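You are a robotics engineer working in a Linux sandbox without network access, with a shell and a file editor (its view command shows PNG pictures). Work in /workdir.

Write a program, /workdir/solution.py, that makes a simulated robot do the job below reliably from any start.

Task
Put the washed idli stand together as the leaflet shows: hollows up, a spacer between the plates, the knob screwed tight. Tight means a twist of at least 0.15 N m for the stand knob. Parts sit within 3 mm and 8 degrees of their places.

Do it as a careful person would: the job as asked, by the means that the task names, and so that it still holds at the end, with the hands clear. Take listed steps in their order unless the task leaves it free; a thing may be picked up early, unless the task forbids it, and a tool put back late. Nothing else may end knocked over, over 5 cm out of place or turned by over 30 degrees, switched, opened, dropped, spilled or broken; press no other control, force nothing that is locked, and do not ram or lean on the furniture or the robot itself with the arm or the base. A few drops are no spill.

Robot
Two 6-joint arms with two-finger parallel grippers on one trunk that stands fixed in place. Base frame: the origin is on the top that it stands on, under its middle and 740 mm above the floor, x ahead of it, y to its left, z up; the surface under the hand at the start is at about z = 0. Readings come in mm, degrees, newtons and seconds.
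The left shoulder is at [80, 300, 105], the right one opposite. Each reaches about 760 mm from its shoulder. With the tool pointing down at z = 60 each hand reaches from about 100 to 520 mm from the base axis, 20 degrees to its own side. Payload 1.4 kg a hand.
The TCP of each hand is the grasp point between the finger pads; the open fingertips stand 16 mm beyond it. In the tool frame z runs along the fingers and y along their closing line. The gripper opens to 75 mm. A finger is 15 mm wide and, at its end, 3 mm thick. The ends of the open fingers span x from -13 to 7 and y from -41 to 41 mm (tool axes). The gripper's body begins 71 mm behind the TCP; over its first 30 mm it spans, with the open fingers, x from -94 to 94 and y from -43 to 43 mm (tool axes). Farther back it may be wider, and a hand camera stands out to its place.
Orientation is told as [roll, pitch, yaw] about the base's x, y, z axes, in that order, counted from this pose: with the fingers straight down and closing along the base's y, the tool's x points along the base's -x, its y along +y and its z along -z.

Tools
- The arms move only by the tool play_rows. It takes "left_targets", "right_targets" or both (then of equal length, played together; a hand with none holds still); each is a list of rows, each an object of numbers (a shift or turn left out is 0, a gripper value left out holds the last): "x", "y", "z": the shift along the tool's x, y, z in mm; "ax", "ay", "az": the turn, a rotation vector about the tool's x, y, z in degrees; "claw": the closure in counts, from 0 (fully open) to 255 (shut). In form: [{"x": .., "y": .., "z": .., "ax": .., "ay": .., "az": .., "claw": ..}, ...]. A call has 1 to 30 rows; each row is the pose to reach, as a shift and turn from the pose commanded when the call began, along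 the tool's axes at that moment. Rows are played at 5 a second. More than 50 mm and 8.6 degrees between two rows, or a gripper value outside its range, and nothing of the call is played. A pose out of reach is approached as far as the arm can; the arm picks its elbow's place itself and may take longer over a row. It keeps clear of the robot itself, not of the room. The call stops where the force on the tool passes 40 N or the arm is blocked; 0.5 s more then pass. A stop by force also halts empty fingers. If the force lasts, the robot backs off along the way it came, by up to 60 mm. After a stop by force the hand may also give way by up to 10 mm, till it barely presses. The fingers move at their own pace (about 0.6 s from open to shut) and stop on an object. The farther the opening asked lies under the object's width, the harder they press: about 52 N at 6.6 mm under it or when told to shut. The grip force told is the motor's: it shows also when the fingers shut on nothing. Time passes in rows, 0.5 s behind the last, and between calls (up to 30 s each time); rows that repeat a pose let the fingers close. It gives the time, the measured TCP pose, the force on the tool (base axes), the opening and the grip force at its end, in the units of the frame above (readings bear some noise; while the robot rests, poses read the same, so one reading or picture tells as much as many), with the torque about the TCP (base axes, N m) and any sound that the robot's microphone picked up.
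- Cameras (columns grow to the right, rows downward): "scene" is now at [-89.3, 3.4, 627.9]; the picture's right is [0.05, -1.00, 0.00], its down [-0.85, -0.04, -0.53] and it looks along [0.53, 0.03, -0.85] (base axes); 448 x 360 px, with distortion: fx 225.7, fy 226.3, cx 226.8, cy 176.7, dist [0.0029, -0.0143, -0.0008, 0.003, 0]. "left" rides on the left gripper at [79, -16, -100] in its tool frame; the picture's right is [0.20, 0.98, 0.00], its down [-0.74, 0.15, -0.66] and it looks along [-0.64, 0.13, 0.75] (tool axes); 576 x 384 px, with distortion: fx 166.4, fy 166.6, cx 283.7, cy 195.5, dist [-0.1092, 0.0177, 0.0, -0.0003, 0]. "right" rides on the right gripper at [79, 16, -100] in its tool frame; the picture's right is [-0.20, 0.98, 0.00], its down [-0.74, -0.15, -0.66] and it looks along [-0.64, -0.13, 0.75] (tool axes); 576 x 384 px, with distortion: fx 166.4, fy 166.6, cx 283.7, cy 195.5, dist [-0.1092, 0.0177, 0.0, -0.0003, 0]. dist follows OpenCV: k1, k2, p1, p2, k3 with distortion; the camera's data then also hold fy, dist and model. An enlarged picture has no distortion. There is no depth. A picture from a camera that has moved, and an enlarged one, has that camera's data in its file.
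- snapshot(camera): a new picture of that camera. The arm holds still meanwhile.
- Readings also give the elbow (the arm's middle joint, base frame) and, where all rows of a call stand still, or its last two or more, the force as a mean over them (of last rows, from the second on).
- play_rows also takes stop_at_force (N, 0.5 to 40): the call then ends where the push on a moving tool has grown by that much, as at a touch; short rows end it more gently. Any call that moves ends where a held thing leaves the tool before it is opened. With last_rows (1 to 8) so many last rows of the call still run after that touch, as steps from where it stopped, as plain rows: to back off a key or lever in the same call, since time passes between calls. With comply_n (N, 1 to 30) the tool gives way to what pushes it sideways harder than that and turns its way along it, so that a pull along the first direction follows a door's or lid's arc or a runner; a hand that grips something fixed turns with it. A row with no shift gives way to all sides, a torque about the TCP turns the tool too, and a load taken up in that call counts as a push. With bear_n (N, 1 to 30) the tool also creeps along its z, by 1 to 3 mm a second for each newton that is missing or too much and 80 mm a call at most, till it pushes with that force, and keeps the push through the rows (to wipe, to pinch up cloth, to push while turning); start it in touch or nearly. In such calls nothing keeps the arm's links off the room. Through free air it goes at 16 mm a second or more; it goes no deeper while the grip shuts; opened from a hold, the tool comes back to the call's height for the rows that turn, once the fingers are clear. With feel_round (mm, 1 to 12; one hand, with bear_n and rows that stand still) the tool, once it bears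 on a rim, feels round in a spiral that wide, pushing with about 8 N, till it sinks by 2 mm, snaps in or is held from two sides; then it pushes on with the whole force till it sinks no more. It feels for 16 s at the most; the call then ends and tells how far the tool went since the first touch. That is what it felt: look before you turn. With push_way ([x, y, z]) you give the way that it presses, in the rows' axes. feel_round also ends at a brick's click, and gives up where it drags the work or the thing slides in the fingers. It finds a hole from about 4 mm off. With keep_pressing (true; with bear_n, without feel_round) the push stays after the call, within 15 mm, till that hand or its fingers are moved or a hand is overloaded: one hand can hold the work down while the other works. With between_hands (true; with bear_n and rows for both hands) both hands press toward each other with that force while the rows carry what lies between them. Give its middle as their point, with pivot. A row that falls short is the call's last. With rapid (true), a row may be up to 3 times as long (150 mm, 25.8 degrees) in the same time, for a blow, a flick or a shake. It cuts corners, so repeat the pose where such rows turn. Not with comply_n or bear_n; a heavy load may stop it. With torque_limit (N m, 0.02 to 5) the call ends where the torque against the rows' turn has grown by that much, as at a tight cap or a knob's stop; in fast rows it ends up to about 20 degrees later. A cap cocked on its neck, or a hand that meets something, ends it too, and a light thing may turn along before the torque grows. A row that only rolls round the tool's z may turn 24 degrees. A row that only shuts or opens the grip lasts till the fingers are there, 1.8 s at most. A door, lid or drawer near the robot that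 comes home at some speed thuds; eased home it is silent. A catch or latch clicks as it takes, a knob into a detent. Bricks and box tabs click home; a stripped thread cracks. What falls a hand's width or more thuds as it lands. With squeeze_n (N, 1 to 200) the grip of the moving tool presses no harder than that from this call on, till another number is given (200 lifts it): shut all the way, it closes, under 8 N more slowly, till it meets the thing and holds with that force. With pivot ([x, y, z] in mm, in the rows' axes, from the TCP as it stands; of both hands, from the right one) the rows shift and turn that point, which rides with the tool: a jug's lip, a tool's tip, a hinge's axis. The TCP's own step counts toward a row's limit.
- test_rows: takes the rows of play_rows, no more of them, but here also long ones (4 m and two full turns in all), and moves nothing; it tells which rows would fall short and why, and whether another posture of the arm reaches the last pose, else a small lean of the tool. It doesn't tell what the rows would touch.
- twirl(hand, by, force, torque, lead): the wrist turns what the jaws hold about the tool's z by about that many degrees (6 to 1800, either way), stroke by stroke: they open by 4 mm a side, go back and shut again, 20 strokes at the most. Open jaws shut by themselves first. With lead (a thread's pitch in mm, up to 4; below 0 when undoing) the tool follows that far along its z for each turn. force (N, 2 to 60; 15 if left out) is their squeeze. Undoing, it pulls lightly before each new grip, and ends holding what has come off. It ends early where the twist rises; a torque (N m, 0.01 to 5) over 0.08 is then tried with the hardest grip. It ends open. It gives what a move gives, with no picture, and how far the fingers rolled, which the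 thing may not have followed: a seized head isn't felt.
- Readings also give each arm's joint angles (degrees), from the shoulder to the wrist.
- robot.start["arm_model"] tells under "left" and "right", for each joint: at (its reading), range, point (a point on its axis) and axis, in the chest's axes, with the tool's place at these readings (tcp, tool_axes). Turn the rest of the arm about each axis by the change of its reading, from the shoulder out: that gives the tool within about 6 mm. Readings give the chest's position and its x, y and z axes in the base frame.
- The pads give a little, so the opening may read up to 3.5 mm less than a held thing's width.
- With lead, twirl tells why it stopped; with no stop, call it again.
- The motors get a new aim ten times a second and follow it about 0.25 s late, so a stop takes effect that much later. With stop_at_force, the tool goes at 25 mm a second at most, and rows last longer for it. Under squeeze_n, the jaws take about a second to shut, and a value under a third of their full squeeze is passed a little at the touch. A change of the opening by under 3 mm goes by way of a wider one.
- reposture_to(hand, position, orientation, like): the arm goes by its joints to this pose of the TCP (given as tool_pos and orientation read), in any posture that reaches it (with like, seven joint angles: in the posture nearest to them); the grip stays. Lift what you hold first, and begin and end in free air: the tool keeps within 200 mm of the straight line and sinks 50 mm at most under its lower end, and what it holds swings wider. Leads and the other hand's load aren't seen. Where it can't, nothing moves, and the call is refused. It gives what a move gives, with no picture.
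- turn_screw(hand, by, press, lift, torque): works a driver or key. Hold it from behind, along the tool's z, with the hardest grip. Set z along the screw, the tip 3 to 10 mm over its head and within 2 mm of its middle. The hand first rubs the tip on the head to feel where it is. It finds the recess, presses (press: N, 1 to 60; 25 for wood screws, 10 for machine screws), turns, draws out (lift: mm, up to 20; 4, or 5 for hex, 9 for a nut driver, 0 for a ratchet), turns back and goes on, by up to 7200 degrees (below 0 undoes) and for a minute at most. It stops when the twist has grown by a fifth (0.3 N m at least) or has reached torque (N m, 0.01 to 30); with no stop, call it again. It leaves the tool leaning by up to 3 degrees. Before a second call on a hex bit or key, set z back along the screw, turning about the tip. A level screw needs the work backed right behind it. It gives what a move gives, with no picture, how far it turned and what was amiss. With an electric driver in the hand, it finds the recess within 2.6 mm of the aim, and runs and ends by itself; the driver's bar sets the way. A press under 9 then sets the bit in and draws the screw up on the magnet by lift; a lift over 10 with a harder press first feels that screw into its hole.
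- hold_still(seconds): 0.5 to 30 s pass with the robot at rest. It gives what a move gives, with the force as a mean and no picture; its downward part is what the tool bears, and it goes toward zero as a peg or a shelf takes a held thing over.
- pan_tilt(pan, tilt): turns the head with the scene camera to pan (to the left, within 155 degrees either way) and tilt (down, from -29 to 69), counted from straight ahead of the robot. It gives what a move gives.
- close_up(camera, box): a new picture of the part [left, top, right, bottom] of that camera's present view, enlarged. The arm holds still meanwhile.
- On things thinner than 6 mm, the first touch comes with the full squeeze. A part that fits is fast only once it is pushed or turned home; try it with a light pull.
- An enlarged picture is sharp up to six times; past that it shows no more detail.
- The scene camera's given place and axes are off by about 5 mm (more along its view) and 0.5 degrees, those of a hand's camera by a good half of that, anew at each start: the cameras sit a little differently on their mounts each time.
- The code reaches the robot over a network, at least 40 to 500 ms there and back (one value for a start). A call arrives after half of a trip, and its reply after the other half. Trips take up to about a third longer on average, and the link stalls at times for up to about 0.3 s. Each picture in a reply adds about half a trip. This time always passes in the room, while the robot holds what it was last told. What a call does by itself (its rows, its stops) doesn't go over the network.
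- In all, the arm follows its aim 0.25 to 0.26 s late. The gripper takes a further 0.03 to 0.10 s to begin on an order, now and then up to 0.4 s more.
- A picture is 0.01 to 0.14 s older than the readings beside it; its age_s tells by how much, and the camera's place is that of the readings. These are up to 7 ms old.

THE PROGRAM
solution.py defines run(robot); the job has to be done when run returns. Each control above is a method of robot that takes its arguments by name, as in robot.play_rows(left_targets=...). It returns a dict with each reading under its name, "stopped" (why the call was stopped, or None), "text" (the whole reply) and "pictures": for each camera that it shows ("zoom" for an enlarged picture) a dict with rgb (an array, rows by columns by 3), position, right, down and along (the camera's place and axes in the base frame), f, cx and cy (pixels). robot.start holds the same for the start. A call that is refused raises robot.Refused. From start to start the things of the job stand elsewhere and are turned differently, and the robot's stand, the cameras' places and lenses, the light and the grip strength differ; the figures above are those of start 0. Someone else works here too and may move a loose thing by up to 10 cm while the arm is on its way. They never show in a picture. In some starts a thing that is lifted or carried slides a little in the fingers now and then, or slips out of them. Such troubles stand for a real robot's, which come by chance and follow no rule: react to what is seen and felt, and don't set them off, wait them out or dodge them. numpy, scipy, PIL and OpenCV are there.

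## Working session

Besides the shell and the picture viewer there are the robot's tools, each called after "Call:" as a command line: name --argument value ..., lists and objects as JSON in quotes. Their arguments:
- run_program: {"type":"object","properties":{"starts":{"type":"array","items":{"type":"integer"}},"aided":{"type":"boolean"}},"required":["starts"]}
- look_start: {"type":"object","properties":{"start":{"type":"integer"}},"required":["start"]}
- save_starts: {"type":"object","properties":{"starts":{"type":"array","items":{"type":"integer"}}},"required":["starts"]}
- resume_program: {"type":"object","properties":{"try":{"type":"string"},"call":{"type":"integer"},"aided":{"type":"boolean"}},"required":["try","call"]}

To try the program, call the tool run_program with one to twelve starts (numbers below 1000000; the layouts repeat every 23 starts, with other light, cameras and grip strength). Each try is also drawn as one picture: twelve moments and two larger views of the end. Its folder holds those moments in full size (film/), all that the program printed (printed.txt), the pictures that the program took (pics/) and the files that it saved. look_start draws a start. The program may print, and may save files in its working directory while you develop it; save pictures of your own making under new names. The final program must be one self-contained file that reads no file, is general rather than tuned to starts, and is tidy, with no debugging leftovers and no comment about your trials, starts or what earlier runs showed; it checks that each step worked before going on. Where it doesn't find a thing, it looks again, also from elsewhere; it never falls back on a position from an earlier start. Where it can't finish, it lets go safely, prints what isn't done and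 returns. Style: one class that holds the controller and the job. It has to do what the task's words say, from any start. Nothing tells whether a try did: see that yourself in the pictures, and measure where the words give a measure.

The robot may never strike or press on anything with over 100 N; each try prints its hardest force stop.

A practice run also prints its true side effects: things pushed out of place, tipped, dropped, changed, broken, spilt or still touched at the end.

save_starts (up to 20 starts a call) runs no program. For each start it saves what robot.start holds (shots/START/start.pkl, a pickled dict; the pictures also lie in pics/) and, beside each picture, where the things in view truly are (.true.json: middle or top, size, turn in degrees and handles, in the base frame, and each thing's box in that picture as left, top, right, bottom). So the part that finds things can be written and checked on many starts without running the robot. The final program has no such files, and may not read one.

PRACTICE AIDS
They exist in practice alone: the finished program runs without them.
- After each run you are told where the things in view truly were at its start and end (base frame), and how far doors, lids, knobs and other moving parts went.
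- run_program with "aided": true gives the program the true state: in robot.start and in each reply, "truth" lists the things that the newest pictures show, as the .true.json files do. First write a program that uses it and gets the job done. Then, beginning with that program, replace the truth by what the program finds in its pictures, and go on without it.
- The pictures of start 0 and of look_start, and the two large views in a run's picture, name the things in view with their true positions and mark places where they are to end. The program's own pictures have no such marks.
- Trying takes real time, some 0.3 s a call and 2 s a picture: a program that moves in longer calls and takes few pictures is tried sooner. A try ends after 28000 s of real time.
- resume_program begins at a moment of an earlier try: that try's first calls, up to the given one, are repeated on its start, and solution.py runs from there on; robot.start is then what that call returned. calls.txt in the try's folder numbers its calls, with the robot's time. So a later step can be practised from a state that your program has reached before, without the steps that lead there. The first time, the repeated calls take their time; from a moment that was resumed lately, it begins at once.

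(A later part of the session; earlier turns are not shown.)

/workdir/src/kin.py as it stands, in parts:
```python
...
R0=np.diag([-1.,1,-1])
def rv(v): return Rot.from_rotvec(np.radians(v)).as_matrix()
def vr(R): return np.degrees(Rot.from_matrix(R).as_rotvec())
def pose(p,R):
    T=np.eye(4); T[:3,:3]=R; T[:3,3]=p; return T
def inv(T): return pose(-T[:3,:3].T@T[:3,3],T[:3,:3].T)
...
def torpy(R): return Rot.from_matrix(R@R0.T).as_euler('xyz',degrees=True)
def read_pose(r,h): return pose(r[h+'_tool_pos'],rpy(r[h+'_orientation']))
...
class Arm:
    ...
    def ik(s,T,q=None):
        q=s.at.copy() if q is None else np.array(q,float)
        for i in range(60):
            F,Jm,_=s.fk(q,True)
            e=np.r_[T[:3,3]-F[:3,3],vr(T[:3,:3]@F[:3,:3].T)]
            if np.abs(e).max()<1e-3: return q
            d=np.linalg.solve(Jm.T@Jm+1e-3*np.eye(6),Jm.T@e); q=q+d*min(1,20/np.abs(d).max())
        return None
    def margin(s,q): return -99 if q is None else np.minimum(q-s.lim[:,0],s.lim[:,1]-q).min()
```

```bash
cd /workdir; d=$(ls -d runs/* | tail -1); ls $d; cut -c1-900 $d/printed.txt | head -200
```

```text
calls.txt
film
film.png
log.pkl
pics
printed.txt
solution.py
{'stopped': None, 'text': 'left hand would fall short: row 2, 3 (row 2: joint 4 at its end (1 is at the shoulder); short by 62.0 mm and 0.0 degrees; no clear posture reaches the last pose from here; it does with the tool turned by [0.0, -30.0, 0.0] degrees about the base axes)', 'left hand would fall short': 'row 2, 3 (row 2: joint 4 at its end (1 is at the shoulder); short by 62.0 mm and 0.0 degrees; no clear posture reaches the last pose from here; it does with the tool turned by [0.0, -30.0, 0.0] degrees about the base axes)', 'truth': [{'name': 'idli stand foot', 'centre': [442.0, 57.0, 65.0], 'size':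 [120.0, 120.0, 131.0], 'yaw': 14.0, 'tilt': 0, 'foot_top_z': [0.0, 131.0]}, {'name': 'idli plate', 'centre': [267.0, 335.0, 16.0], 'size': [160.0, 160.0, 24.0], 'yaw': -95.0, 'tilt': 0, 'foot_top_z': [4.0, 28.0]}, {'name': 'spacer sleeve', 'centre': [200.0, 470.0, 16.0], 'size': [18.0, 
('y', 20) 1.2 [398.9, 314.5, 112.5] [-0.2, 0.7, 0.2] [-2.3, 25.6, 0.0, 76.0, 79.1, 89.8, -2.1] [-2.7, -0.3, -0.9] [0.04, -0.01, 0.0] None
('y', -20) 2.4 [399.1, 298.0, 112.6] [-0.2, 0.7, 0.0] [0.2, 25.6, 0.0, 76.1, 79.0, 89.8, 0.2] [-0.7, 0.6, 0.0] [0.01, -0.03, -0.04] None
('y', -20) 3.5 [398.9, 277.8, 113.3] [-0.3, 0.6, 0.1] [3.2, 25.5, 0.0, 76.0, 79.0, 89.7, 3.2] [-1.4, -0.1, -0.8] [0.02, 0.02, -0.03] None
('y', 20) 4.7 [399.7, 296.3, 113.5] [-0.2, 0.5, 0.2] [0.4, 25.6, 0.0, 75.9, 79.0, 89.8, 0.7] [1.6, -1.0, -0.5] [0.01, 0.0, 0.01] None
('x', 20) 5.8 [377.8, 296.5, 111.6] [-0.2, 1.3, 0.2] [0.4, 21.1, 0.0, 82.8, 77.4, 89.8, 0.6] [1.7, 0.3, 0.5] [0.01, 0.02, 0.01] None
('x', -20) 7.0 [398.3, 295.3, 112.6] [-0.2, 0.4, 0.1] [0.6, 25.1, 0.0, 76.8, 78.6, 89.8, 0.7] [-4.4, 0.0, -1.8] [-0.02, -0.07, -0.03] None
('x', -20) 8.2 [418.5, 296.6, 112.1] [-0.2, 0.2, 0.2] [0.4, 30.0, 0.0, 69.5, 80.7, 89.8, 0.6] [-2.3, -0.7, -0.1] [0.01, -0.01, -0.01] None
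('x', 20) 9.3 [398.0, 296.8, 111.5] [-0.2, 1.3, 0.2] [0.4, 25.9, 0.0, 76.1, 79.4, 89.8, 0.5] [2.5, 0.1, 1.6] [0.0, 0.01, 0.0] None
('z', 20) 10.5 [398.8, 297.3, 91.1] [-0.2, 1.1, 0.2] [0.3, 25.9, 0.0, 80.6, 74.6, 89.8, 0.5] [1.9, -0.5, 1.6] [0.01, 0.01, 0.03] None
('z', -20) 11.7 [398.1, 296.7, 109.0] [-0.2, 1.0, 0.1] [0.4, 25.7, 0.0, 76.8, 78.6, 89.8, 0.5] [-1.0, -0.3, -0.6] [0.02, -0.01, 0.0] None
('z', -20) 12.8 [398.9, 297.5, 133.0] [-0.2, 0.6, 0.2] [0.3, 25.8, 0.0, 71.1, 83.7, 89.8, 0.5] [-3.7, 0.3, -2.0] [-0.05, -0.06, 0.02] None
('z', 20) 14.0 [398.3, 297.5, 112.7] [-0.2, 1.1, 0.2] [0.3, 25.8, 0.0, 75.8, 79.5, 89.8, 0.5] [1.1, -0.2, 0.8] [0.0, 0.07, 0.0] None
('az', 8) 15.1 [397.9, 296.7, 111.7] [-0.3, 1.0, -7.5] [1.2, 25.6, 0.0, 76.3, 79.1, 89.8, -6.3] [-0.7, 0.1, -1.1] [-0.01, 0.0, 0.05] None
('az', -8) 16.3 [399.2, 296.8, 112.5] [-0.2, 0.9, -0.3] [0.4, 25.7, 0.0, 75.9, 79.3, 89.8, 0.1] [-1.8, -0.1, -0.6] [0.02, -0.05, -0.06] None
('az', -8) 17.4 [398.8, 296.5, 112.0] [-0.1, 1.1, 7.8] [-0.5, 25.7, 0.0, 76.1, 79.3, 89.8, 7.3] [-1.3, 0.4, -0.8] [-0.02, -0.03, 0.0] None
('az', 8) 18.7 [397.8, 298.5, 112.0] [-0.3, 1.0, 0.8] [0.0, 25.6, 0.0, 76.3, 79.1, 89.7, 0.8] [-2.8, -0.6, -1.4] [0.02, -0.05, 0.04] None
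('ax', 5) 19.9 [398.7, 296.9, 111.9] [-5.0, 0.7, 0.1] [-1.7, 25.6, 0.0, 76.4, 78.9, 85.0, -1.6] [1.9, 0.7, 0.0] [0.0, 0.01, 0.02] None
('ax', -5) 21.0 [398.8, 297.5, 111.7] [-0.4, 0.8, 0.1] [0.2, 25.6, 0.0, 76.3, 78.9, 89.6, 0.2] [0.0, 0.2, 0.1] [0.0, 0.03, -0.01] None
('ax', -5) 22.2 [399.3, 297.3, 112.6] [4.4, 0.5, 0.0] [2.3, 25.6, 0.0, 76.1, 79.0, 94.4, 2.3] [0.2, -0.1, -0.5] [-0.02, -0.01, 0.01] None
('ax', 5) 23.3 [398.4, 296.5, 112.5] [0.1, 0.9, 0.1] [0.5, 25.7, 0.0, 76.1, 79.2, 90.1, 0.6] [-0.6, 0.1, 0.0] [0.05, -0.01, -0.06] None
('ay', 5) 24.5 [399.8, 296.5, 112.8] [0.0, 5.3, 0.1] [0.5, 30.5, 0.0, 69.7, 85.1, 90.0, 0.6] [-4.1, 0.2, -1.3] [-0.02, -0.03, -0.02] None
('ay', -5) 25.7 [399.2, 295.8, 111.1] [-0.2, 1.2, 0.0] [0.5, 26.1, 0.0, 75.7, 79.4, 89.8, 0.5] [3.8, 0.1, 0.6] [-0.03, 0.01, 0.03] None
('ay', -5) 26.8 [398.7, 296.9, 111.3] [-0.4, -4.0, 0.3] [0.3, 20.7, 0.0, 82.5, 72.7, 89.7, 0.6] [4.2, -0.4, 1.7] [0.01, 0.06, -0.01] None
('ay', 5) 28.0 [399.7, 297.0, 113.6] [-0.2, 0.3, 0.1] [0.4, 25.3, 0.0, 76.2, 78.8, 89.8, 0.5] [-1.2, 0.4, -0.5] [0.0, -0.02, 0.0] None
('y', 20) 29.1 [397.4, -278.1, 120.0] [0.2, 1.9, 0.0] [3.2, 26.7, 0.0, 73.1, 82.1, 89.7, 3.2] [-2.4, -0.3, -0.7] [0.0, -0.01, 0.03] None
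('y', -20) 30.3 [398.5, -296.0, 120.0] [0.2, 1.8, -0.2] [0.5, 26.6, 0.0, 73.1, 82.0, 89.8, 0.7] [0.3, -0.7, 0.0] [0.03, -0.01, -0.03] None
('y', -20) 31.5 [397.9, -316.1, 120.0] [0.2, 1.8, -0.2] [-2.5, 26.6, 0.0, 73.1, 82.1, 89.8, -2.3] [-0.2, -0.3, -0.1] [0.03, 0.02, -0.03] None
('y', 20) 32.6 [398.4, -297.7, 119.6] [0.2, 1.8, 0.0] [0.3, 26.6, 0.0, 73.2, 82.0, 89.8, 0.2] [1.4, -0.1, 0.4] [0.03, -0.01, 0.04] None
('x', 20) 33.8 [377.5, -298.0, 119.1] [0.2, 2.2, -0.1] [0.2, 22.0, 0.0, 80.1, 80.2, 89.8, 0.3] [3.8, -0.2, 1.8] [-0.02, 0.08, -0.01] None
('x', -20) 35.0 [398.6, -297.0, 119.8] [0.2, 1.5, 0.0] [0.3, 26.3, 0.0, 73.5, 81.6, 89.8, 0.4] [-1.8, -1.2, -0.4] [0.02, -0.05, 0.03] None
('x', -20) 36.1 [418.1, -297.0, 119.0] [0.2, 1.5, -0.1] [0.3, 31.4, 0.0, 66.0, 84.0, 89.8, 0.4] [-1.8, 0.1, -1.9] [-0.01, -0.06, -0.01] None
('x', 20) 37.3 [398.6, -296.8, 119.1] [0.2, 2.2, 0.0] [0.4, 27.1, 0.0, 72.7, 82.4, 89.8, 0.4] [3.6, -0.5, 1.6] [0.02, 0.05, 0.02] None
('z', 20) 38.5 [397.3, -297.5, 98.6] [0.2, 2.4, -0.1] [0.3, 26.8, 0.0, 77.8, 77.8, 89.8, 0.4] [1.3, 0.4, 0.9] [0.03, 0.02, -0.03] None
('z', -20) 39.6 [399.8, -297.4, 119.6] [0.2, 1.7, -0.1] [0.3, 26.9, 0.0, 72.8, 82.0, 89.8, 0.3] [-1.7, -0.5, -0.7] [-0.01, -0.02, 0.0] None
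('z', -20) 40.8 [399.6, -297.7, 140.2] [0.2, 1.6, -0.1] [0.2, 27.3, 0.0, 67.4, 86.8, 89.8, 0.3] [-0.5, 0.0, -1.5] [0.0, -0.03, -0.02] None
('z', 20) 41.9 [398.9, -297.9, 119.5] [0.2, 2.2, -0.1] [0.2, 27.2, 0.0, 72.4, 82.6, 89.8, 0.3] [1.2, -0.4, 0.9] [0.01, 0.02, -0.01] None
('az', 8) 43.1 [397.8, -297.0, 119.0] [0.0, 2.1, -7.8] [-0.5, 26.7, 0.0, 73.3, 82.1, 89.8, 7.3] [4.0, 0.0, 0.5] [-0.03, 0.06, 0.02] None
('az', -8) 44.2 [397.6, -297.9, 119.2] [0.2, 2.1, -0.6] [0.2, 26.7, 0.0, 73.2, 82.2, 89.8, 0.8] [0.4, 0.2, -0.2] [0.03, -0.01, -0.04] None
('az', -8) 45.4 [398.3, -296.8, 119.7] [0.5, 2.0, 7.5] [1.2, 26.8, 0.0, 73.0, 82.2, 89.8, -6.3] [-1.2, 0.3, -0.3] [0.0, -0.05, -0.03] None
('az', 8) 46.6 [398.0, -296.8, 119.8] [0.3, 2.0, 0.4] [0.4, 26.7, 0.0, 73.1, 82.2, 89.7, 0.0] [-1.3, -0.2, -0.8] [-0.04, -0.03, 0.01] None
('ax', 5) 47.7 [397.9, -296.8, 119.5] [-4.5, 1.8, 0.1] [2.4, 26.6, 0.0, 73.4, 82.0, 94.5, 2.3] [0.5, -0.6, -0.3] [0.0, -0.04, 0.01] None
('ax', -5) 48.9 [398.3, -296.3, 119.4] [-0.2, 1.8, -0.2] [0.6, 26.6, 0.0, 73.2, 81.9, 90.2, 0.7] [0.5, 0.0, -0.3] [0.02, 0.0, -0.04] None
('ax', -5) 50.0 [398.4, -297.0, 119.4] [5.0, 1.8, -0.4] [-1.8, 26.6, 0.0, 73.4, 81.8, 85.1, -1.4] [0.4, 0.5, 0.2] [-0.01, -0.04, -0.02] None
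('ax', 5) 51.2 [398.1, -296.7, 118.7] [0.3, 1.8, -0.1] [0.4, 26.6, 0.0, 73.4, 81.8, 89.7, 0.5] [0.3, -0.1, 0.4] [0.05, 0.01, 0.03] None
('ay', 5) 52.4 [397.3, -296.8, 119.1] [0.3, 6.2, -0.1] [0.3, 30.9, 0.0, 67.9, 87.3, 89.7, 0.4] [-0.3, -0.3, -0.6] [0.0, 0.0, -0.02] None
('ay', -5) 53.5 [398.5, -297.4, 118.6] [0.2, 2.3, -0.2] [0.3, 27.1, 0.0, 72.8, 82.4, 89.8, 0.5] [2.5, -0.3, 0.5] [-0.01, 0.06, -0.02] None
('ay', -5) 54.7 [398.9, -297.0, 118.1] [0.1, -2.8, -0.2] [0.4, 22.0, 0.0, 79.4, 75.8, 89.9, 0.6] [1.1, 0.0, 0.1] [0.01, 0.0, 0.03] None
('ay', 5) 55.9 [398.5, -297.4, 120.6] [0.3, 1.5, -0.2] [0.2, 26.4, 0.0, 73.3, 81.9, 89.7, 0.5] [-0.9, 0.1, -0.7] [0.0, -0.01, -0.02] None
hold 58.4 [400.4, 296.8, 113.7] [-0.2, 0.2, 0.1] [0.4, 25.4, 0.0, 76.0, 78.8, 89.8, 0.5] [-0.1, -0.1, -1.5] [0.0, 0.0, 0.02] None
rep 59.5 [329.5, 199.2, 119.7] [-0.2, -14.7, -19.6] [20.4, -0.6, 0.0, 105.7, 60.2, 90.0, 0.8] [1.4, 0.2, 1.0] [-0.01, -0.02, -0.02] None
hold 62.1 [329.5, 199.4, 119.6] [-0.3, -14.7, -19.6] [20.3, -0.6, 0.0, 105.7, 60.2, 89.9, 0.7] [0.8, -0.4, 0.3] [-0.04, 0.03, -0.01] None
('y', 1) 62.8 [329.5, 199.4, 119.6] [-0.3, -14.7, -19.6] [20.3, -0.6, 0.0, 105.7, 60.2, 89.9, 0.7] [0.3, 0.3, 0.4] [0.01, 0.05, 0.02] None
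('y', 1) 63.6 [330.4, 201.5, 119.5] [-0.3, -14.8, -19.9] [19.9, -0.6, 0.0, 105.8, 60.1, 89.7, -0.1] [1.0, -1.4, 0.8] [0.02, 0.05, 0.04] None
('y', 1) 64.3 [330.4, 201.6, 119.4] [-0.2, -14.7, -19.9] [19.9, -0.6, 0.0, 105.8, 60.1, 89.8, 0.0] [1.1, -0.8, 0.5] [0.02, 0.01, 0.01] None
('y', 1) 65.1 [331.0, 203.3, 119.3] [-0.1, -14.7, -19.9] [19.6, -0.6, 0.0, 105.8, 60.1, 89.8, -0.3] [0.6, -0.1, 0.2] [0.0, 0.01, 0.0] None
('y', 1) 65.8 [330.5, 204.5, 118.8] [-0.1, -14.8, -19.9] [19.4, -0.9, 0.0, 106.1, 60.0, 89.8, -0.5] [0.9, -0.4, 0.6] [0.02, 0.03, -0.01] None
('y', 1) 66.6 [331.0, 205.1, 118.9] [-0.1, -14.8, -19.9] [19.3, -0.9, 0.0, 106.1, 60.0, 89.8, -0.6] [-0.4, -0.2, 1.1] [0.0, 0.0, 0.03] None
('y', 1) 67.4 [331.3, 206.7, 119.0] [0.0, -14.8, -19.9] [19.0, -0.9, 0.0, 106.1, 60.0, 89.7, -0.9] [0.5, -0.4, 0.4] [0.05, -0.01, 0.05] None
('y', 1) 68.2 [331.7, 207.8, 118.7] [0.0, -14.8, -19.9] [18.7, -0.8, 0.0, 106.1, 60.0, 89.7, -1.1] [-1.6, 0.5, -1.1] [0.04, -0.01, 0.07] None
('y', -1) 69.0 [331.4, 207.1, 119.1] [0.0, -14.8, -20.0] [18.9, -0.9, 0.0, 106.1, 60.0, 89.8, -1.0] [-1.0, 0.1, -0.3] [0.01, 0.02, 0.01] None
('y', -1) 69.7 [331.3, 206.7, 119.1] [0.0, -14.8, -20.0] [19.0, -0.9, 0.0, 106.1, 60.0, 89.8, -1.0] [-0.2, 0.5, 0.0] [0.0, -0.02, 0.0] None
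('y', -1) 70.5 [331.3, 206.2, 118.9] [0.0, -14.8, -20.0] [19.1, -0.9, 0.0, 106.1, 60.0, 89.8, -0.9] [-0.1, 0.4, -0.4] [0.04, 0.03, -0.06] None
('y', -1) 71.2 [331.0, 205.0, 119.0] [0.0, -14.8, -20.1] [19.3, -0.9, 0.0, 106.1, 60.0, 89.8, -0.7] [-1.4, -0.1, -0.5] [0.02, 0.02, 0.03] None
('y', -1) 72.0 [330.7, 204.6, 119.0] [0.0, -14.8, -20.1] [19.4, -0.9, 0.0, 106.1, 60.0, 89.8, -0.6] [-0.1, 0.6, -0.8] [-0.01, 0.01, -0.01] None
('y', -1) 72.8 [330.0, 202.3, 119.3] [-0.1, -14.8, -20.1] [19.8, -0.9, 0.0, 106.1, 60.0, 89.8, -0.3] [-0.3, 0.3, 0.1] [0.0, 0.04, -0.01] None
('y', -1) 73.5 [330.0, 202.3, 119.3] [-0.1, -14.8, -20.1] [19.8, -0.9, 0.0, 106.1, 60.0, 89.8, -0.3] [-0.2, 0.1, 0.8] [-0.02, 0.03, -0.01] None
('y', -1) 74.3 [329.4, 201.1, 119.3] [-0.2, -14.8, -20.1] [20.0, -0.9, 0.0, 106.1, 60.0, 89.8, -0.1] [0.7, 0.4, -0.9] [-0.02, 0.0, 0.01] None
('y', -1) 75.0 [329.0, 199.8, 119.1] [-0.2, -14.8, -20.1] [20.3, -0.9, 0.0, 106.1, 60.0, 89.8, 0.2] [-0.2, -0.1, 0.1] [0.0, -0.01, 0.02] None
('y', -1) 75.8 [329.0, 199.8, 119.1] [-0.2, -14.8, -20.1] [20.3, -0.9, 0.0, 106.1, 60.0, 89.8, 0.2] [0.1, 0.2, 0.7] [0.03, 0.0, -0.06] None
('y', -1) 76.6 [328.2, 198.3, 119.1] [-0.3, -14.8, -20.1] [20.6, -0.9, 0.0, 106.1, 60.0, 89.8, 0.5] [0.4, 0.2, 0.3] [0.0, 0.03, -0.02] None
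('y', -1) 77.3 [327.7, 196.6, 119.3] [-0.4, -14.8, -20.1] [20.9, -0.9, 0.0, 106.1, 60.0, 89.8, 0.8] [-0.3, 0.4, -0.1] [-0.01, -0.03, -0.04] None
('y', -1) 78.1 [327.4, 195.5, 119.2] [-0.4, -14.9, -20.1] [21.1, -0.9, 0.0, 106.1, 60.0, 89.9, 1.0] [0.1, 0.0, 0.0] [-0.02, 0.0, -0.09] None
('y', -1) 78.8 [327.2, 194.2, 119.1] [-0.4, -14.9, -20.1] [21.4, -0.9, 0.0, 106.1, 59.9, 89.9, 1.2] [-0.1, 0.0, 1.4] [-0.02, 0.02, 0.0] None
('y', -1) 79.6 [327.1, 194.1, 119.2] [-0.4, -14.9, -20.1] [21.4, -0.9, 0.0, 106.1, 59.9, 89.9, 1.3] [-0.6, 0.2, -0.5] [-0.03, 0.03, -0.04] None
('y', -1) 80.4 [326.5, 192.3, 119.3] [-0.4, -15.0, -20.1] [21.8, -0.9, 0.0, 106.1, 59.9, 90.0, 1.6] [2.5, 0.2, 0.7] [0.0, 0.02, -0.03] None
('y', 1) 81.1 [326.9, 192.7, 119.2] [-0.5, -15.0, -20.1] [21.6, -0.9, 0.0, 106.1, 59.8, 90.0, 1.5] [0.9, 0.6, 0.5] [-0.02, 0.03, -0.03] None
('y', 1) 81.9 [326.8, 192.7, 119.3] [-0.4, -15.0, -20.1] [21.7, -1.0, 0.0, 106.1, 59.8, 90.0, 1.5] [3.0, -0.5, 2.1] [0.0, 0.06, -0.02] None
('y', 1) 82.6 [327.3, 193.9, 119.1] [-0.4, -15.0, -20.0] [21.4, -0.9, 0.0, 106.1, 59.8, 89.9, 1.4] [1.3, -0.3, 0.0] [-0.01, -0.03, -0.02] None
('y', 1) 83.4 [327.5, 194.4, 119.1] [-0.4, -15.0, -19.9] [21.3, -0.9, 0.0, 106.1, 59.8, 89.9, 1.3] [-0.4, -0.5, -1.5] [-0.03, -0.01, 0.0] None
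('y', 1) 84.2 [327.8, 195.4, 119.0] [-0.4, -15.0, -19.9] [21.1, -0.9, 0.0, 106.1, 59.8, 89.9, 1.2] [0.1, -0.5, -0.1] [-0.02, 0.01, 0.03] None
('y', 1) 85.0 [328.5, 196.9, 119.2] [-0.3, -15.0, -19.9] [20.8, -0.9, 0.0, 106.1, 59.8, 89.9, 0.9] [-0.4, -1.0, -0.5] [0.02, 0.02, 0.06] None
('y', 1) 85.7 [328.8, 198.1, 119.3] [-0.3, -15.0, -19.9] [20.6, -0.9, 0.0, 106.1, 59.8, 89.9, 0.7] [-0.6, -0.8, -0.4] [-0.01, 0.01, 0.01] None
('y', 1) 86.5 [329.0, 198.6, 119.2] [-0.3, -15.0, -19.9] [20.5, -0.9, 0.0, 106.1, 59.8, 89.9, 0.6] [-0.4, -0.9, 0.0] [0.02, 0.0, 0.02] None
('x', 1) 87.2 [328.8, 198.6, 119.1] [-0.2, -15.0, -19.9] [20.5, -0.9, 0.0, 106.2, 59.8, 89.9, 0.6] [0.4, -0.5, -0.2] [0.04, 0.0, -0.01] None
('x', 1) 88.0 [328.8, 199.0, 119.2] [-0.2, -15.0, -20.0] [20.5, -1.1, 0.0, 106.2, 59.8, 89.9, 0.5] [2.9, -1.1, 0.9] [0.0, 0.05, -0.04] None
('x', 1) 88.8 [327.6, 199.9, 118.7] [-0.2, -14.9, -19.9] [20.4, -1.2, 0.0, 106.6, 59.8, 89.9, 0.5] [0.0, -0.5, -0.7] [-0.01, 0.03, -0.03] None
('x', 1) 89.5 [326.6, 200.1, 118.2] [-0.2, -14.9, -19.9] [20.4, -1.4, 0.0, 106.8, 59.7, 89.9, 0.5] [3.6, -1.6, 1.2] [0.02, 0.06, 0.01] None
('x', 1) 90.3 [326.1, 200.9, 118.3] [-0.2, -14.9, -19.9] [20.3, -1.6, 0.0, 107.0, 59.7, 89.9, 0.4] [0.4, -0.4, 0.4] [0.01, 0.0, 0.0] None
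('x', 1) 91.0 [324.9, 201.5, 117.5] [-0.2, -14.8, -19.9] [20.3, -1.8, 0.0, 107.4, 59.7, 89.9, 0.4] [-0.2, -0.5, 0.3] [0.01, 0.0, 0.04] None
('x', 1) 91.8 [323.8, 201.8, 118.0] [-0.2, -14.9, -19.9] [20.3, -2.2, 0.0, 107.6, 59.7, 89.9, 0.4] [0.3, 0.1, 0.2] [0.0, 0.02, 0.04] None
('x', 1) 92.6 [322.3, 202.1, 117.8] [-0.2, -14.8, -20.0] [20.3, -2.4, 0.0, 107.9, 59.7, 89.9, 0.4] [1.2, -0.9, 0.9] [0.01, 0.02, 0.02] None
('x', -1) 93.4 [322.4, 202.0, 117.7] [-0.2, -14.8, -20.0] [20.3, -2.4, 0.0, 107.9, 59.7, 89.9, 0.4] [-0.1, 0.6, -0.6] [0.02, 0.0, -0.02] None
('x', -1) 94.2 [322.6, 202.1, 117.8] [-0.2, -14.9, -19.9] [20.3, -2.4, 0.0, 107.8, 59.7, 89.9, 0.3] [-0.8, 1.0, 0.1] [0.0, 0.03, 0.03] None
('x', -1) 94.9 [324.2, 201.8, 118.5] [-0.2, -15.0, -19.9] [20.3, -2.2, 0.0, 107.5, 59.7, 89.9, 0.3] [-2.7, 0.7, -1.8] [0.01, 0.01, 0.03] None
('x', -1) 95.7 [325.2, 200.8, 119.2] [-0.2, -15.2, -20.0] [20.4, -2.0, 0.0, 107.2, 59.6, 89.9, 0.4] [-1.5, 0.5, 0.8] [0.06, 0.05, 0.02] None
('x', -1) 96.5 [326.1, 200.5, 119.1] [-0.2, -15.1, -20.0] [20.4, -1.8, 0.0, 107.0, 59.6, 89.9, 0.4] [-1.4, 0.4, -0.4] [-0.04, -0.03, 0.03] None
('x', -1) 97.3 [327.6, 200.4, 119.5] [-0.2, -15.2, -20.0] [20.3, -1.6, 0.0, 106.7, 59.6, 89.9, 0.3] [-1.0, 1.0, -0.7] [0.01, -0.03, 0.0] None
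('x', -1) 98.0 [327.7, 200.3, 119.2] [-0.2, -15.2, -20.0] [20.3, -1.6, 0.0, 106.7, 59.6, 89.9, 0.4] [-1.2, 0.0, -0.7] [0.0, 0.0, 0.0] None
('x', -1) 98.8 [329.1, 199.9, 120.1] [-0.2, -15.3, -19.9] [20.3, -1.3, 0.0, 106.3, 59.7, 89.9, 0.3] [-1.6, -0.9, -0.4] [0.0, 0.0, 0.0] None
('x', -1) 99.5 [329.4, 199.6, 119.9] [-0.2, -15.3, -20.0] [20.3, -1.2, 0.0, 106.2, 59.7, 89.9, 0.4] [-1.9, 0.3, -2.2] [-0.02, 0.01, -0.01] None
('x', -1) 100.3 [330.1, 199.4, 119.8] [-0.2, -15.2, -20.0] [20.3, -0.9, 0.0, 106.0, 59.7, 89.9, 0.4] [-0.5, -0.1, 0.2] [-0.02, 0.0, -0.04] None
('x', -1) 101.1 [332.0, 198.8, 120.6] [-0.2, -15.3, -20.0] [20.3, -0.6, 0.0, 105.5, 59.8, 89.9, 0.3] [-3.4, 1.4, -2.3] [-0.03, -0.01, 0.02] None
('x', -1) 101.8 [331.9, 198.9, 120.7] [-0.2, -15.3, -19.9] [20.3, -0.6, 0.0, 105.5, 59.8, 89.9, 0.3] [0.1, -0.4, -0.9] [-0.02, -0.02, 0.04] None
('x', -1) 102.6 [333.4, 198.6, 120.1] [-0.2, -15.2, -20.0] [20.3, -0.3, 0.0, 105.3, 59.8, 89.9, 0.3] [-1.2, -1.1, -0.1] [0.02, 0.0, 0.03] None
('x', -1) 103.4 [335.0, 197.3, 120.9] [-0.2, -15.3, -20.0] [20.4, 0.1, 0.0, 104.8, 59.8, 89.9, 0.3] [-1.5, 0.6, 0.1] [0.04, -0.03, -0.02] None
('x', -1) 104.2 [335.7, 197.2, 120.9] [-0.2, -15.3, -20.0] [20.3, 0.2, 0.0, 104.6, 59.8, 89.9, 0.3] [0.2, 0.0, -0.4] [0.02, -0.01, 0.01] None
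('x', -1) 104.9 [336.5, 197.1, 121.6] [-0.2, -15.4, -20.0] [20.3, 0.3, 0.0, 104.3, 60.0, 89.9, 0.3] [-1.2, -0.2, 0.2] [-0.01, -0.02, -0.04] None
('x', 1) 105.7 [336.6, 197.4, 121.7] [-0.2, -15.4, -20.0] [20.3, 0.3, 0.0, 104.3, 60.0, 89.9, 0.3] [0.3, 0.6, -0.5] [-0.02, 0.02, 0.02] None
('x', 1) 106.4 [336.4, 197.4, 121.5] [-0.2, -15.4, -20.0] [20.3, 0.3, 0.0, 104.4, 60.0, 89.9, 0.3] [0.1, -0.3, -0.4] [0.0, 0.01, -0.03] None
('x', 1) 107.2 [335.4, 197.5, 120.5] [-0.2, -15.1, -20.0] [20.3, 0.3, 0.0, 104.6, 60.0, 89.9, 0.3] [0.5, 0.6, 0.7] [-0.02, -0.01, 0.03] None
('x', 1) 108.0 [333.9, 198.0, 119.9] [-0.2, -15.0, -20.0] [20.3, 0.1, 0.0, 104.9, 60.0, 89.9, 0.3] [0.8, 0.1, 0.6] [0.01, 0.02, -0.02] None
('x', 1) 108.7 [333.9, 198.2, 120.3] [-0.2, -15.1, -20.0] [20.3, 0.0, 0.0, 104.9, 60.0, 89.9, 0.3] [1.1, -0.3, -0.2] [0.0, -0.03, 0.01] None
('x', 1) 109.5 [331.9, 199.3, 120.4] [-0.2, -15.0, -20.0] [20.2, -0.4, 0.0, 105.4, 60.0, 89.9, 0.3] [3.0, -1.8, 1.4] [-0.02, -0.04, 0.03] None
('x', 1) 110.2 [331.4, 198.5, 119.5] [-0.1, -14.9, -20.1] [20.5, -0.4, 0.0, 105.5, 60.0, 90.0, 0.3] [1.3, 0.0, 0.4] [-0.01, 0.06, -0.06] None
('x', 1) 111.0 [330.3, 199.1, 119.7] [-0.1, -14.9, -20.1] [20.4, -0.7, 0.0, 105.8, 60.0, 89.9, 0.3] [1.2, -0.6, 0.8] [-0.01, 0.03, -0.05] None
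('z', 1) 111.8 [330.3, 199.4, 119.0] [-0.1, -14.9, -20.0] [20.3, -0.6, 0.0, 105.9, 59.9, 89.9, 0.3] [1.5, -1.0, 0.6] [0.0, 0.01, -0.02] None
('z', 1) 112.5 [331.2, 199.3, 118.8] [-0.2, -15.0, -20.0] [20.3, -0.6, 0.0, 105.9, 59.6, 89.9, 0.3] [1.0, 0.2, 1.1] [0.0, 0.05, -0.02] None
('z', 1) 113.3 [330.7, 199.8, 117.9] [-0.2, -14.9, -20.0] [20.2, -0.6, 0.0, 106.1, 59.6, 89.9, 0.2] [0.6, -1.2, 0.1] [0.02, 0.02, -0.01] None
('z', 1) 114.1 [330.4, 199.5, 117.0] [-0.2, -14.9, -20.0] [20.3, -0.6, 0.0, 106.3, 59.4, 89.9, 0.3] [-0.4, -0.1, -0.2] [0.0, 0.02, 0.01] None
('z', 1) 114.8 [330.2, 199.6, 115.5] [-0.2, -14.9, -20.0] [20.3, -0.6, 0.0, 106.6, 59.1, 89.9, 0.2] [-0.3, -0.5, 0.3] [0.0, 0.01, -0.02] None
('z', 1) 115.6 [330.5, 199.4, 115.1] [-0.2, -15.0, -20.0] [20.3, -0.6, 0.0, 106.7, 58.9, 89.9, 0.3] [0.3, -0.6, 0.6] [-0.01, 0.04, -0.02] None
('z', 1) 116.3 [330.9, 199.3, 114.3] [-0.2, -15.1, -20.0] [20.3, -0.6, 0.0, 107.0, 58.6, 89.9, 0.3] [0.2, -0.4, -0.3] [0.02, 0.01, 0.01] None
('z', 1) 117.1 [331.3, 199.1, 113.8] [-0.2, -15.2, -20.0] [20.3, -0.6, 0.0, 107.1, 58.4, 89.9, 0.3] [0.6, -0.3, 1.0] [0.01, 0.03, 0.02] None
('z', -1) 117.9 [331.2, 198.9, 113.8] [-0.1, -15.2, -20.0] [20.3, -0.6, 0.0, 107.1, 58.4, 89.9, 0.3] [-0.5, 0.2, 0.7] [-0.01, 0.0, -0.01] None
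('z', -1) 118.6 [330.9, 199.0, 114.0] [-0.2, -15.1, -20.0] [20.3, -0.7, 0.0, 107.0, 58.5, 89.9, 0.3] [-0.9, 0.7, -0.6] [0.02, -0.02, 0.02] None
('z', -1) 119.4 [330.9, 199.0, 113.9] [-0.2, -15.1, -20.0] [20.3, -0.6, 0.0, 107.0, 58.5, 89.9, 0.3] [-1.1, 1.2, -0.7] [0.0, 0.0, -0.01] None
('z', -1) 120.1 [330.6, 199.6, 114.1] [-0.2, -15.0, -20.0] [20.2, -0.6, 0.0, 107.0, 58.6, 89.9, 0.2] [-0.4, 0.0, -0.3] [-0.02, -0.01, -0.03] None
('z', -1) 120.9 [330.6, 199.6, 114.9] [-0.1, -14.9, -20.0] [20.3, -0.7, 0.0, 106.8, 58.9, 89.9, 0.2] [-0.2, -0.7, -1.1] [0.01, 0.02, -0.01] None
('z', -1) 121.7 [330.0, 200.3, 115.2] [-0.2, -14.8, -20.0] [20.2, -0.7, 0.0, 106.8, 59.1, 89.9, 0.2] [-0.2, -0.3, -1.0] [0.02, -0.01, 0.0] None
('z', -1) 122.4 [330.1, 200.3, 115.1] [-0.1, -14.8, -20.0] [20.2, -0.7, 0.0, 106.8, 59.1, 89.9, 0.2] [-0.5, 0.3, -0.4] [-0.02, -0.01, 0.03] None
('z', -1) 123.2 [330.2, 200.2, 116.9] [-0.2, -14.8, -20.0] [20.2, -0.7, 0.0, 106.4, 59.4, 89.9, 0.2] [-2.1, 0.5, -2.1] [-0.02, -0.04, 0.0] None
('z', -1) 124.0 [329.4, 199.4, 118.1] [-0.1, -14.8, -20.1] [20.3, -0.7, 0.0, 106.2, 59.7, 90.0, 0.2] [-1.6, 0.3, -1.7] [-0.01, 0.01, -0.04] None
('z', -1) 124.7 [330.0, 200.4, 118.1] [-0.1, -14.8, -20.0] [20.2, -0.7, 0.0, 106.2, 59.7, 89.9, 0.2] [0.5, -1.0, -1.2] [0.0, -0.03, -0.01] None
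('z', -1) 125.5 [328.7, 200.2, 119.0] [-0.1, -14.8, -20.1] [20.3, -0.9, 0.0, 106.1, 60.0, 89.9, 0.2] [0.0, 0.0, -1.0] [-0.02, -0.03, 0.02] None
('z', -1) 126.2 [329.1, 200.5, 120.4] [-0.1, -14.8, -20.1] [20.2, -0.9, 0.0, 105.9, 60.2, 89.9, 0.2] [0.2, -0.4, -0.4] [-0.02, -0.01, -0.03] None
('z', -1) 127.0 [329.3, 200.4, 122.0] [-0.1, -14.9, -20.1] [20.2, -0.9, 0.0, 105.5, 60.5, 89.9, 0.2] [0.2, -0.4, -1.1] [-0.01, -0.04, -0.01] None
('z', -1) 127.8 [328.3, 200.3, 123.0] [-0.1, -14.9, -20.1] [20.3, -1.1, 0.0, 105.4, 60.8, 89.9, 0.2] [0.7, -0.5, -1.2] [0.0, -0.02, 0.01] None
('z', -1) 128.5 [328.5, 200.4, 124.2] [-0.1, -14.8, -20.1] [20.3, -1.1, 0.0, 105.1, 61.1, 89.9, 0.2] [-0.4, -0.8, -1.0] [-0.01, 0.01, -0.01] None
('z', -1) 129.3 [327.1, 200.6, 125.1] [-0.1, -14.7, -20.1] [20.3, -1.2, 0.0, 105.1, 61.4, 89.9, 0.2] [0.5, 0.2, -0.5] [0.0, -0.03, -0.01] None
('z', 1) 130.0 [327.5, 200.9, 125.2] [-0.1, -14.8, -20.1] [20.2, -1.2, 0.0, 105.0, 61.4, 89.9, 0.2] [0.8, 0.2, -0.5] [-0.05, 0.04, 0.01] None
('z', 1) 130.8 [327.6, 201.1, 125.1] [-0.1, -14.8, -20.0] [20.2, -1.2, 0.0, 105.0, 61.4, 89.9, 0.2] [-0.1, 0.4, 0.7] [-0.01, -0.01, 0.01] None
('z', 1) 131.6 [328.0, 200.5, 125.0] [-0.1, -14.9, -20.1] [20.3, -1.2, 0.0, 105.1, 61.2, 89.9, 0.2] [0.0, 1.4, 0.7] [0.0, 0.01, 0.03] None
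('z', 1) 132.3 [328.5, 200.6, 124.7] [-0.1, -15.0, -20.0] [20.2, -1.2, 0.0, 105.1, 61.1, 89.9, 0.2] [0.2, -0.1, -0.4] [-0.02, 0.01, 0.03] None
('z', 1) 133.1 [329.0, 200.1, 124.0] [-0.1, -15.2, -20.1] [20.3, -1.2, 0.0, 105.3, 60.7, 89.9, 0.2] [-0.4, -0.6, 0.7] [0.01, 0.05, 0.0] None
('z', 1) 133.8 [328.8, 200.5, 122.8] [-0.1, -15.1, -20.0] [20.2, -1.2, 0.0, 105.6, 60.6, 89.9, 0.2] [-0.8, 0.1, -0.8] [0.02, 0.02, 0.04] None
('z', 1) 134.6 [328.9, 200.8, 122.8] [-0.1, -15.1, -20.0] [20.2, -1.2, 0.0, 105.6, 60.6, 89.9, 0.2] [-0.4, -0.6, 0.8] [0.0, 0.04, -0.03] None
('z', 1) 135.3 [329.3, 200.9, 122.3] [-0.1, -15.1, -20.0] [20.1, -1.2, 0.0, 105.7, 60.3, 89.9, 0.1] [0.2, 0.1, 0.2] [0.03, 0.01, 0.01] None
real 84.36138534545898
```

```bash
cd /workdir; cat > src/base.py <<'E'
import cv2,pickle,time
def cam_pose(p): return pose(p['position'],Rot.from_matrix(np.column_stack([p['right'],p['down'],p['along']])).as_matrix())
def proj(p,X):
    X=np.atleast_2d(X); x=X[:,0]/X[:,2]; y=X[:,1]/X[:,2]
    if 'dist' in p:
        k1,k2,p1,p2,k3=p['dist']; r2=x*x+y*y; g=1+r2*(k1+r2*(k2+r2*k3))
        x,y=x*g+2*p1*x*y+p2*(r2+2*x*x),y*g+p1*(r2+2*y*y)+2*p2*x*y
    return np.c_[p['f']*x+p['cx'],p.get('fy',p['f'])*y+p['cy']]
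def app(T,X): return np.asarray(X,float)@T[:3,:3].T+T[:3,3]
def ring(r,z=0,n=36):
    a=np.arange(n)*2*np.pi/n; return np.c_[r*np.cos(a),r*np.sin(a),np.full(n,z)]
class B:
    def __init__(s,robot):
        s.r=robot; s.last=robot.start; s.arm={h:Arm(robot.start,h) for h in ('left','right')}
        s.lens={c:{k:v for k,v in p.items() if k!='rgb'} for c,p in robot.start['pictures'].items()}
        s.mount={h:inv(s.tool(h))@cam_pose(s.lens[h]) for h in s.arm}
        s.scene=cam_pose(s.lens['scene']); s.log=[]
    def call(s,name,**k):
        r=getattr(s.r,name)(**k)
        if 'left_tool_pos' in r: s.last=r
        if r['stopped']: print('STOP',name,r['stopped'])
        return r
    def tool(s,h): return read_pose(s.last,h)
    def q(s,h): return np.array(s.last[h+'_joint angles'])[J]
    def rows(s,h,Ts,claw=None,**k):
        base=s.tool(h)
        for i in range(0,len(Ts),30):
            rows=[]
            for T in Ts[i:i+30]:
                D=inv(base)@T; v=np.r_[D[:3,3],vr(D[:3,:3])]
                rows.append(dict(zip(('x','y','z','ax','ay','az'),map(float,v))))
                if claw is not None: rows[-1]['claw']=claw
            r=s.call('play_rows',**{h+'_targets':rows},**k); base=Ts[min(i+29,len(Ts)-1)]
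            if r['stopped']: break
        return r
    def line(s,h,T,step=30,turn=7,**k):
        A=s.tool(h); w=vr(T[:3,:3]@A[:3,:3].T); d=T[:3,3]-A[:3,3]
        n=max(1,int(np.ceil(max(np.linalg.norm(d)/step,np.linalg.norm(w)/turn))))
        return s.rows(h,[pose(A[:3,3]+d*i/n,rv(w*i/n)@A[:3,:3]) for i in range(1,n+1)],**k)
    def cam(s,c): return s.scene if c=='scene' else s.tool(c)@s.mount[c]
    def zoom(s,c,pts,tag=None):
        L=s.lens[c]; uv=proj(L,app(inv(s.cam(c)),pts)); W,H=(448,360) if c=='scene' else (576,384)
        lo,hi=uv.min(0),uv.max(0); m=(lo+hi)/2; w=min(W,max(hi[0]-lo[0],(hi[1]-lo[1])*W/H,W/6)); sz=np.array([w,w*H/W])
        lo=np.clip(m-sz/2,0,np.array([W,H])-sz)
        r=s.call('close_up',camera=c,box=[int(round(v)) for v in np.r_[lo,lo+sz]])
        p=r['pictures']['zoom']; s.log.append(dict(tag=tag,cam=c,pic=p,read={k:v for k,v in s.last.items() if k!='pictures'},truth=r.get('truth')))
        return p
    def save(s): pickle.dump(dict(log=s.log,start=s.r.start),open('log.pkl','wb'))
def tool_at(h,p,tilt=0,spin=0,side=0):
    az=np.degrees(np.arctan2(p[1]-(300 if h=='left' else -300),p[0]-60))
    return pose(p,rv([0,0,az])@rv([0,-tilt,0])@rv([side,0,0])@rv([0,0,spin])@R0)
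def truths(robot,name): return [t for t in robot.start['truth'] if name in t['name']]
E
cat > exp2.py <<'E'
def run(robot):
    b=B(robot); rng=np.random.default_rng(1)
    plates=[np.array(t['centre']) for t in truths(robot,'plate')]
    for h in ('left','right'):
        sg=1 if h=='left' else -1
        mine=[p for p in plates if p[1]*sg>0]
        n=0
        while n<18:
            p=np.array([rng.uniform(230,480),sg*rng.uniform(150,480),rng.uniform(85,170)])
            T=tool_at(h,p,rng.uniform(0,30),rng.choice([0,0,1])*rng.uniform(-90,90),rng.choice([0,0,1])*rng.uniform(-15,15))
            q=b.arm[h].ik(T,b.q(h))
            if b.arm[h].margin(q)<3: continue
            C=T@b.mount[h]; best=None
            if C[2,3]<130: continue
            for P in mine:
                X=app(inv(C),ring(100,20)+P*[1,1,0])
                if X[:,2].min()<30: continue
                uv=proj(b.lens[h],X)
                if uv[:,0].min()>20 and uv[:,0].max()<556 and uv[:,1].min()>0 and uv[:,1].max()<215: best=P
            if best is None: continue
            r=b.call('reposture_to',hand=h,position=list(map(float,p)),orientation=list(map(float,torpy(T[:3,:3]))))
            b.call('hold_still',seconds=0.5)
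            b.zoom(h,ring(105,20)+best*[1,1,0],('plate',best)); n+=1
        b.call('reposture_to',hand=h,position=[330,sg*330,170],orientation=[0,-15,0])
    for P in plates: b.zoom('scene',ring(90,20)+P*[1,1,0],('plate',P))
    b.save()
E
cat src/kin.py src/base.py exp2.py > solution.py
```

```text
(no output)
```

Call:
run_program --starts '[0,1,2]' --aided true

```text
start 0: the program ran to its end; ended at 83 s after 114 calls; force stops 0; side effects: none; picture: runs/006_start0/film.png
truly, at the start (base frame, mm): idli stand foot middle [442.0, 57.0, 65.0], turned 14.0 degrees; idli plate middle [267.0, 335.0, 16.0], turned -95.0 degrees; spacer sleeve middle [200.0, 470.0, 16.0], turned 94.0 degrees; idli plate middle [227.0, -221.0, 16.0], turned -62.0 degrees; spacer sleeve middle [330.0, -467.0, 12.0], turned -88.0 degrees; idli plate middle [435.0, 431.0, 16.0], turned -55.0 degrees; spacer sleeve middle [291.0, 447.0, 16.0], turned 28.0 degrees; idli plate middle [401.0, -306.0, 16.0], turned -22.0 degrees; stand knob middle [382.0, -145.0, 24.0], turned 138.0 degrees; light green tray middle [314.0, -264.0, 6.0], turned -82.0 degrees; green tray middle [351.0, 383.0, 6.0], turned -95.0 degrees; leaflet middle [646.0, 55.0, 133.0], turned -89.0 degrees
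truly, at the end (base frame, mm): idli stand foot middle [442.0, 57.0, 65.0], turned 14.0 degrees; idli plate middle [267.0, 335.0, 16.0], turned -95.0 degrees; idli plate middle [227.0, -221.0, 16.0], turned -62.0 degrees; spacer sleeve middle [330.0, -467.0, 12.0], turned -88.0 degrees; idli plate middle [435.0, 431.0, 16.0], turned -55.0 degrees; spacer sleeve middle [291.0, 447.0, 16.0], turned 28.0 degrees; idli plate middle [401.0, -306.0, 16.0], turned -22.0 degrees; stand knob middle [382.0, -145.0, 24.0], turned 138.0 degrees; green tray middle [351.0, 383.0, 6.0], turned -95.0 degrees; light green tray middle [314.0, -264.0, 6.0], turned -82.0 degrees; leaflet middle [646.0, 55.0, 133.0], turned -89.0 degrees

start 1: the program ran to its end; ended at 87 s after 114 calls; force stops 0; side effects: none; picture: runs/006_start1/film.png
truly, at the start (base frame, mm): idli stand foot middle [304.0, -78.0, 65.0], turned -155.0 degrees; idli plate middle [290.0, 215.0, 16.0], turned -90.0 degrees; idli plate middle [260.0, -300.0, 16.0], turned -67.0 degrees; spacer sleeve middle [207.0, -486.0, 16.0], turned -87.0 degrees; idli plate middle [450.0, 325.0, 16.0], turned -50.0 degrees; spacer sleeve middle [251.0, 89.0, 12.0], turned -159.0 degrees; idli plate middle [426.0, -402.0, 16.0], turned -27.0 degrees; stand knob middle [442.0, -256.0, 24.0], turned -87.0 degrees; green tray middle [370.0, 270.0, 6.0], turned -90.0 degrees; light green tray middle [343.0, -351.0, 6.0], turned -87.0 degrees; leaflet middle [651.0, -71.0, 133.0], turned -89.0 degrees
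truly, at the end (base frame, mm): idli stand foot middle [304.0, -78.0, 65.0], turned -155.0 degrees; idli plate middle [290.0, 215.0, 16.0], turned -90.0 degrees; spacer sleeve middle [218.0, 392.0, 16.0], turned 44.0 degrees; idli plate middle [260.0, -300.0, 16.0], turned -67.0 degrees; spacer sleeve middle [207.0, -486.0, 16.0], turned -87.0 degrees; idli plate middle [450.0, 325.0, 16.0], turned -50.0 degrees; spacer sleeve middle [251.0, 89.0, 12.0], turned -159.0 degrees; idli plate middle [426.0, -402.0, 16.0], turned -27.0 degrees; stand knob middle [442.0, -256.0, 24.0], turned -87.0 degrees; light green tray middle [343.0, -351.0, 6.0], turned -87.0 degrees; green tray middle [370.0, 270.0, 6.0], turned -90.0 degrees; leaflet middle [651.0, -71.0, 133.0], turned -89.0 degrees

start 2: the program ran to its end; ended at 132 s after 114 calls; force stops 0; side effects: none; picture: runs/006_start2/film.png
truly, at the start (base frame, mm): idli stand foot middle [160.0, 13.0, 65.0], turned -137.0 degrees; idli plate middle [221.0, 259.0, 16.0], turned -94.0 degrees; spacer sleeve middle [185.0, 522.0, 12.0], turned -171.0 degrees; idli plate middle [240.0, -265.0, 16.0], turned -70.0 degrees; idli plate middle [388.0, 358.0, 16.0], turned -54.0 degrees; spacer sleeve middle [282.0, 96.0, 12.0], turned -150.0 degrees; idli plate middle [400.0, -375.0, 16.0], turned -30.0 degrees; stand knob middle [424.0, -230.0, 24.0], turned -90.0 degrees; light green tray middle [320.0, -320.0, 6.0], turned -90.0 degrees; green tray middle [305.0, 308.0, 6.0], turned -94.0 degrees; leaflet middle [598.0, -38.0, 133.0], turned -89.0 degrees
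truly, at the end (base frame, mm): idli stand foot middle [160.0, 13.0, 65.0], turned -137.0 degrees; idli plate middle [221.0, 259.0, 16.0], turned -94.0 degrees; idli plate middle [240.0, -265.0, 16.0], turned -70.0 degrees; idli plate middle [388.0, 358.0, 16.0], turned -54.0 degrees; spacer sleeve middle [282.0, 96.0, 12.0], turned -150.0 degrees; idli plate middle [400.0, -375.0, 16.0], turned -30.0 degrees; stand knob middle [424.0, -230.0, 24.0], turned -90.0 degrees; light green tray middle [320.0, -320.0, 6.0], turned -90.0 degrees; green tray middle [305.0, 308.0, 6.0], turned -94.0 degrees; leaflet middle [598.0, -38.0, 133.0], turned -89.0 degrees
```

```bash
cd /workdir; ls -d runs/*; cat > mont.py <<'E'
import sys,glob
from PIL import Image,ImageDraw
out,cols,sc=sys.argv[1],int(sys.argv[2]),float(sys.argv[3]); fs=sys.argv[4:]
w,h=int(576*sc),int(384*sc)
M=Image.new('RGB',(w*cols,h*((len(fs)+cols-1)//cols)))
for i,f in enumerate(fs):
    im=Image.open(f).convert('RGB'); k=min(w/im.width,h/im.height); im=im.resize((int(im.width*k),int(im.height*k)),Image.LANCZOS)
    ImageDraw.Draw(im).text((2,2),f.split('/')[-1][:-4],fill=(255,255,0))
    M.paste(im,(w*(i%cols),h*(i//cols)))
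M.save(out)
E
d=$(ls -d runs/*start0 | tail -1); python3 mont.py v/m.png 5 0.55 $(ls $d/pics/*zoom.png | head -20)
```

```text
runs/002_start1
runs/004_start0
runs/005_start0
runs/006_start0
runs/006_start1
runs/006_start2
```

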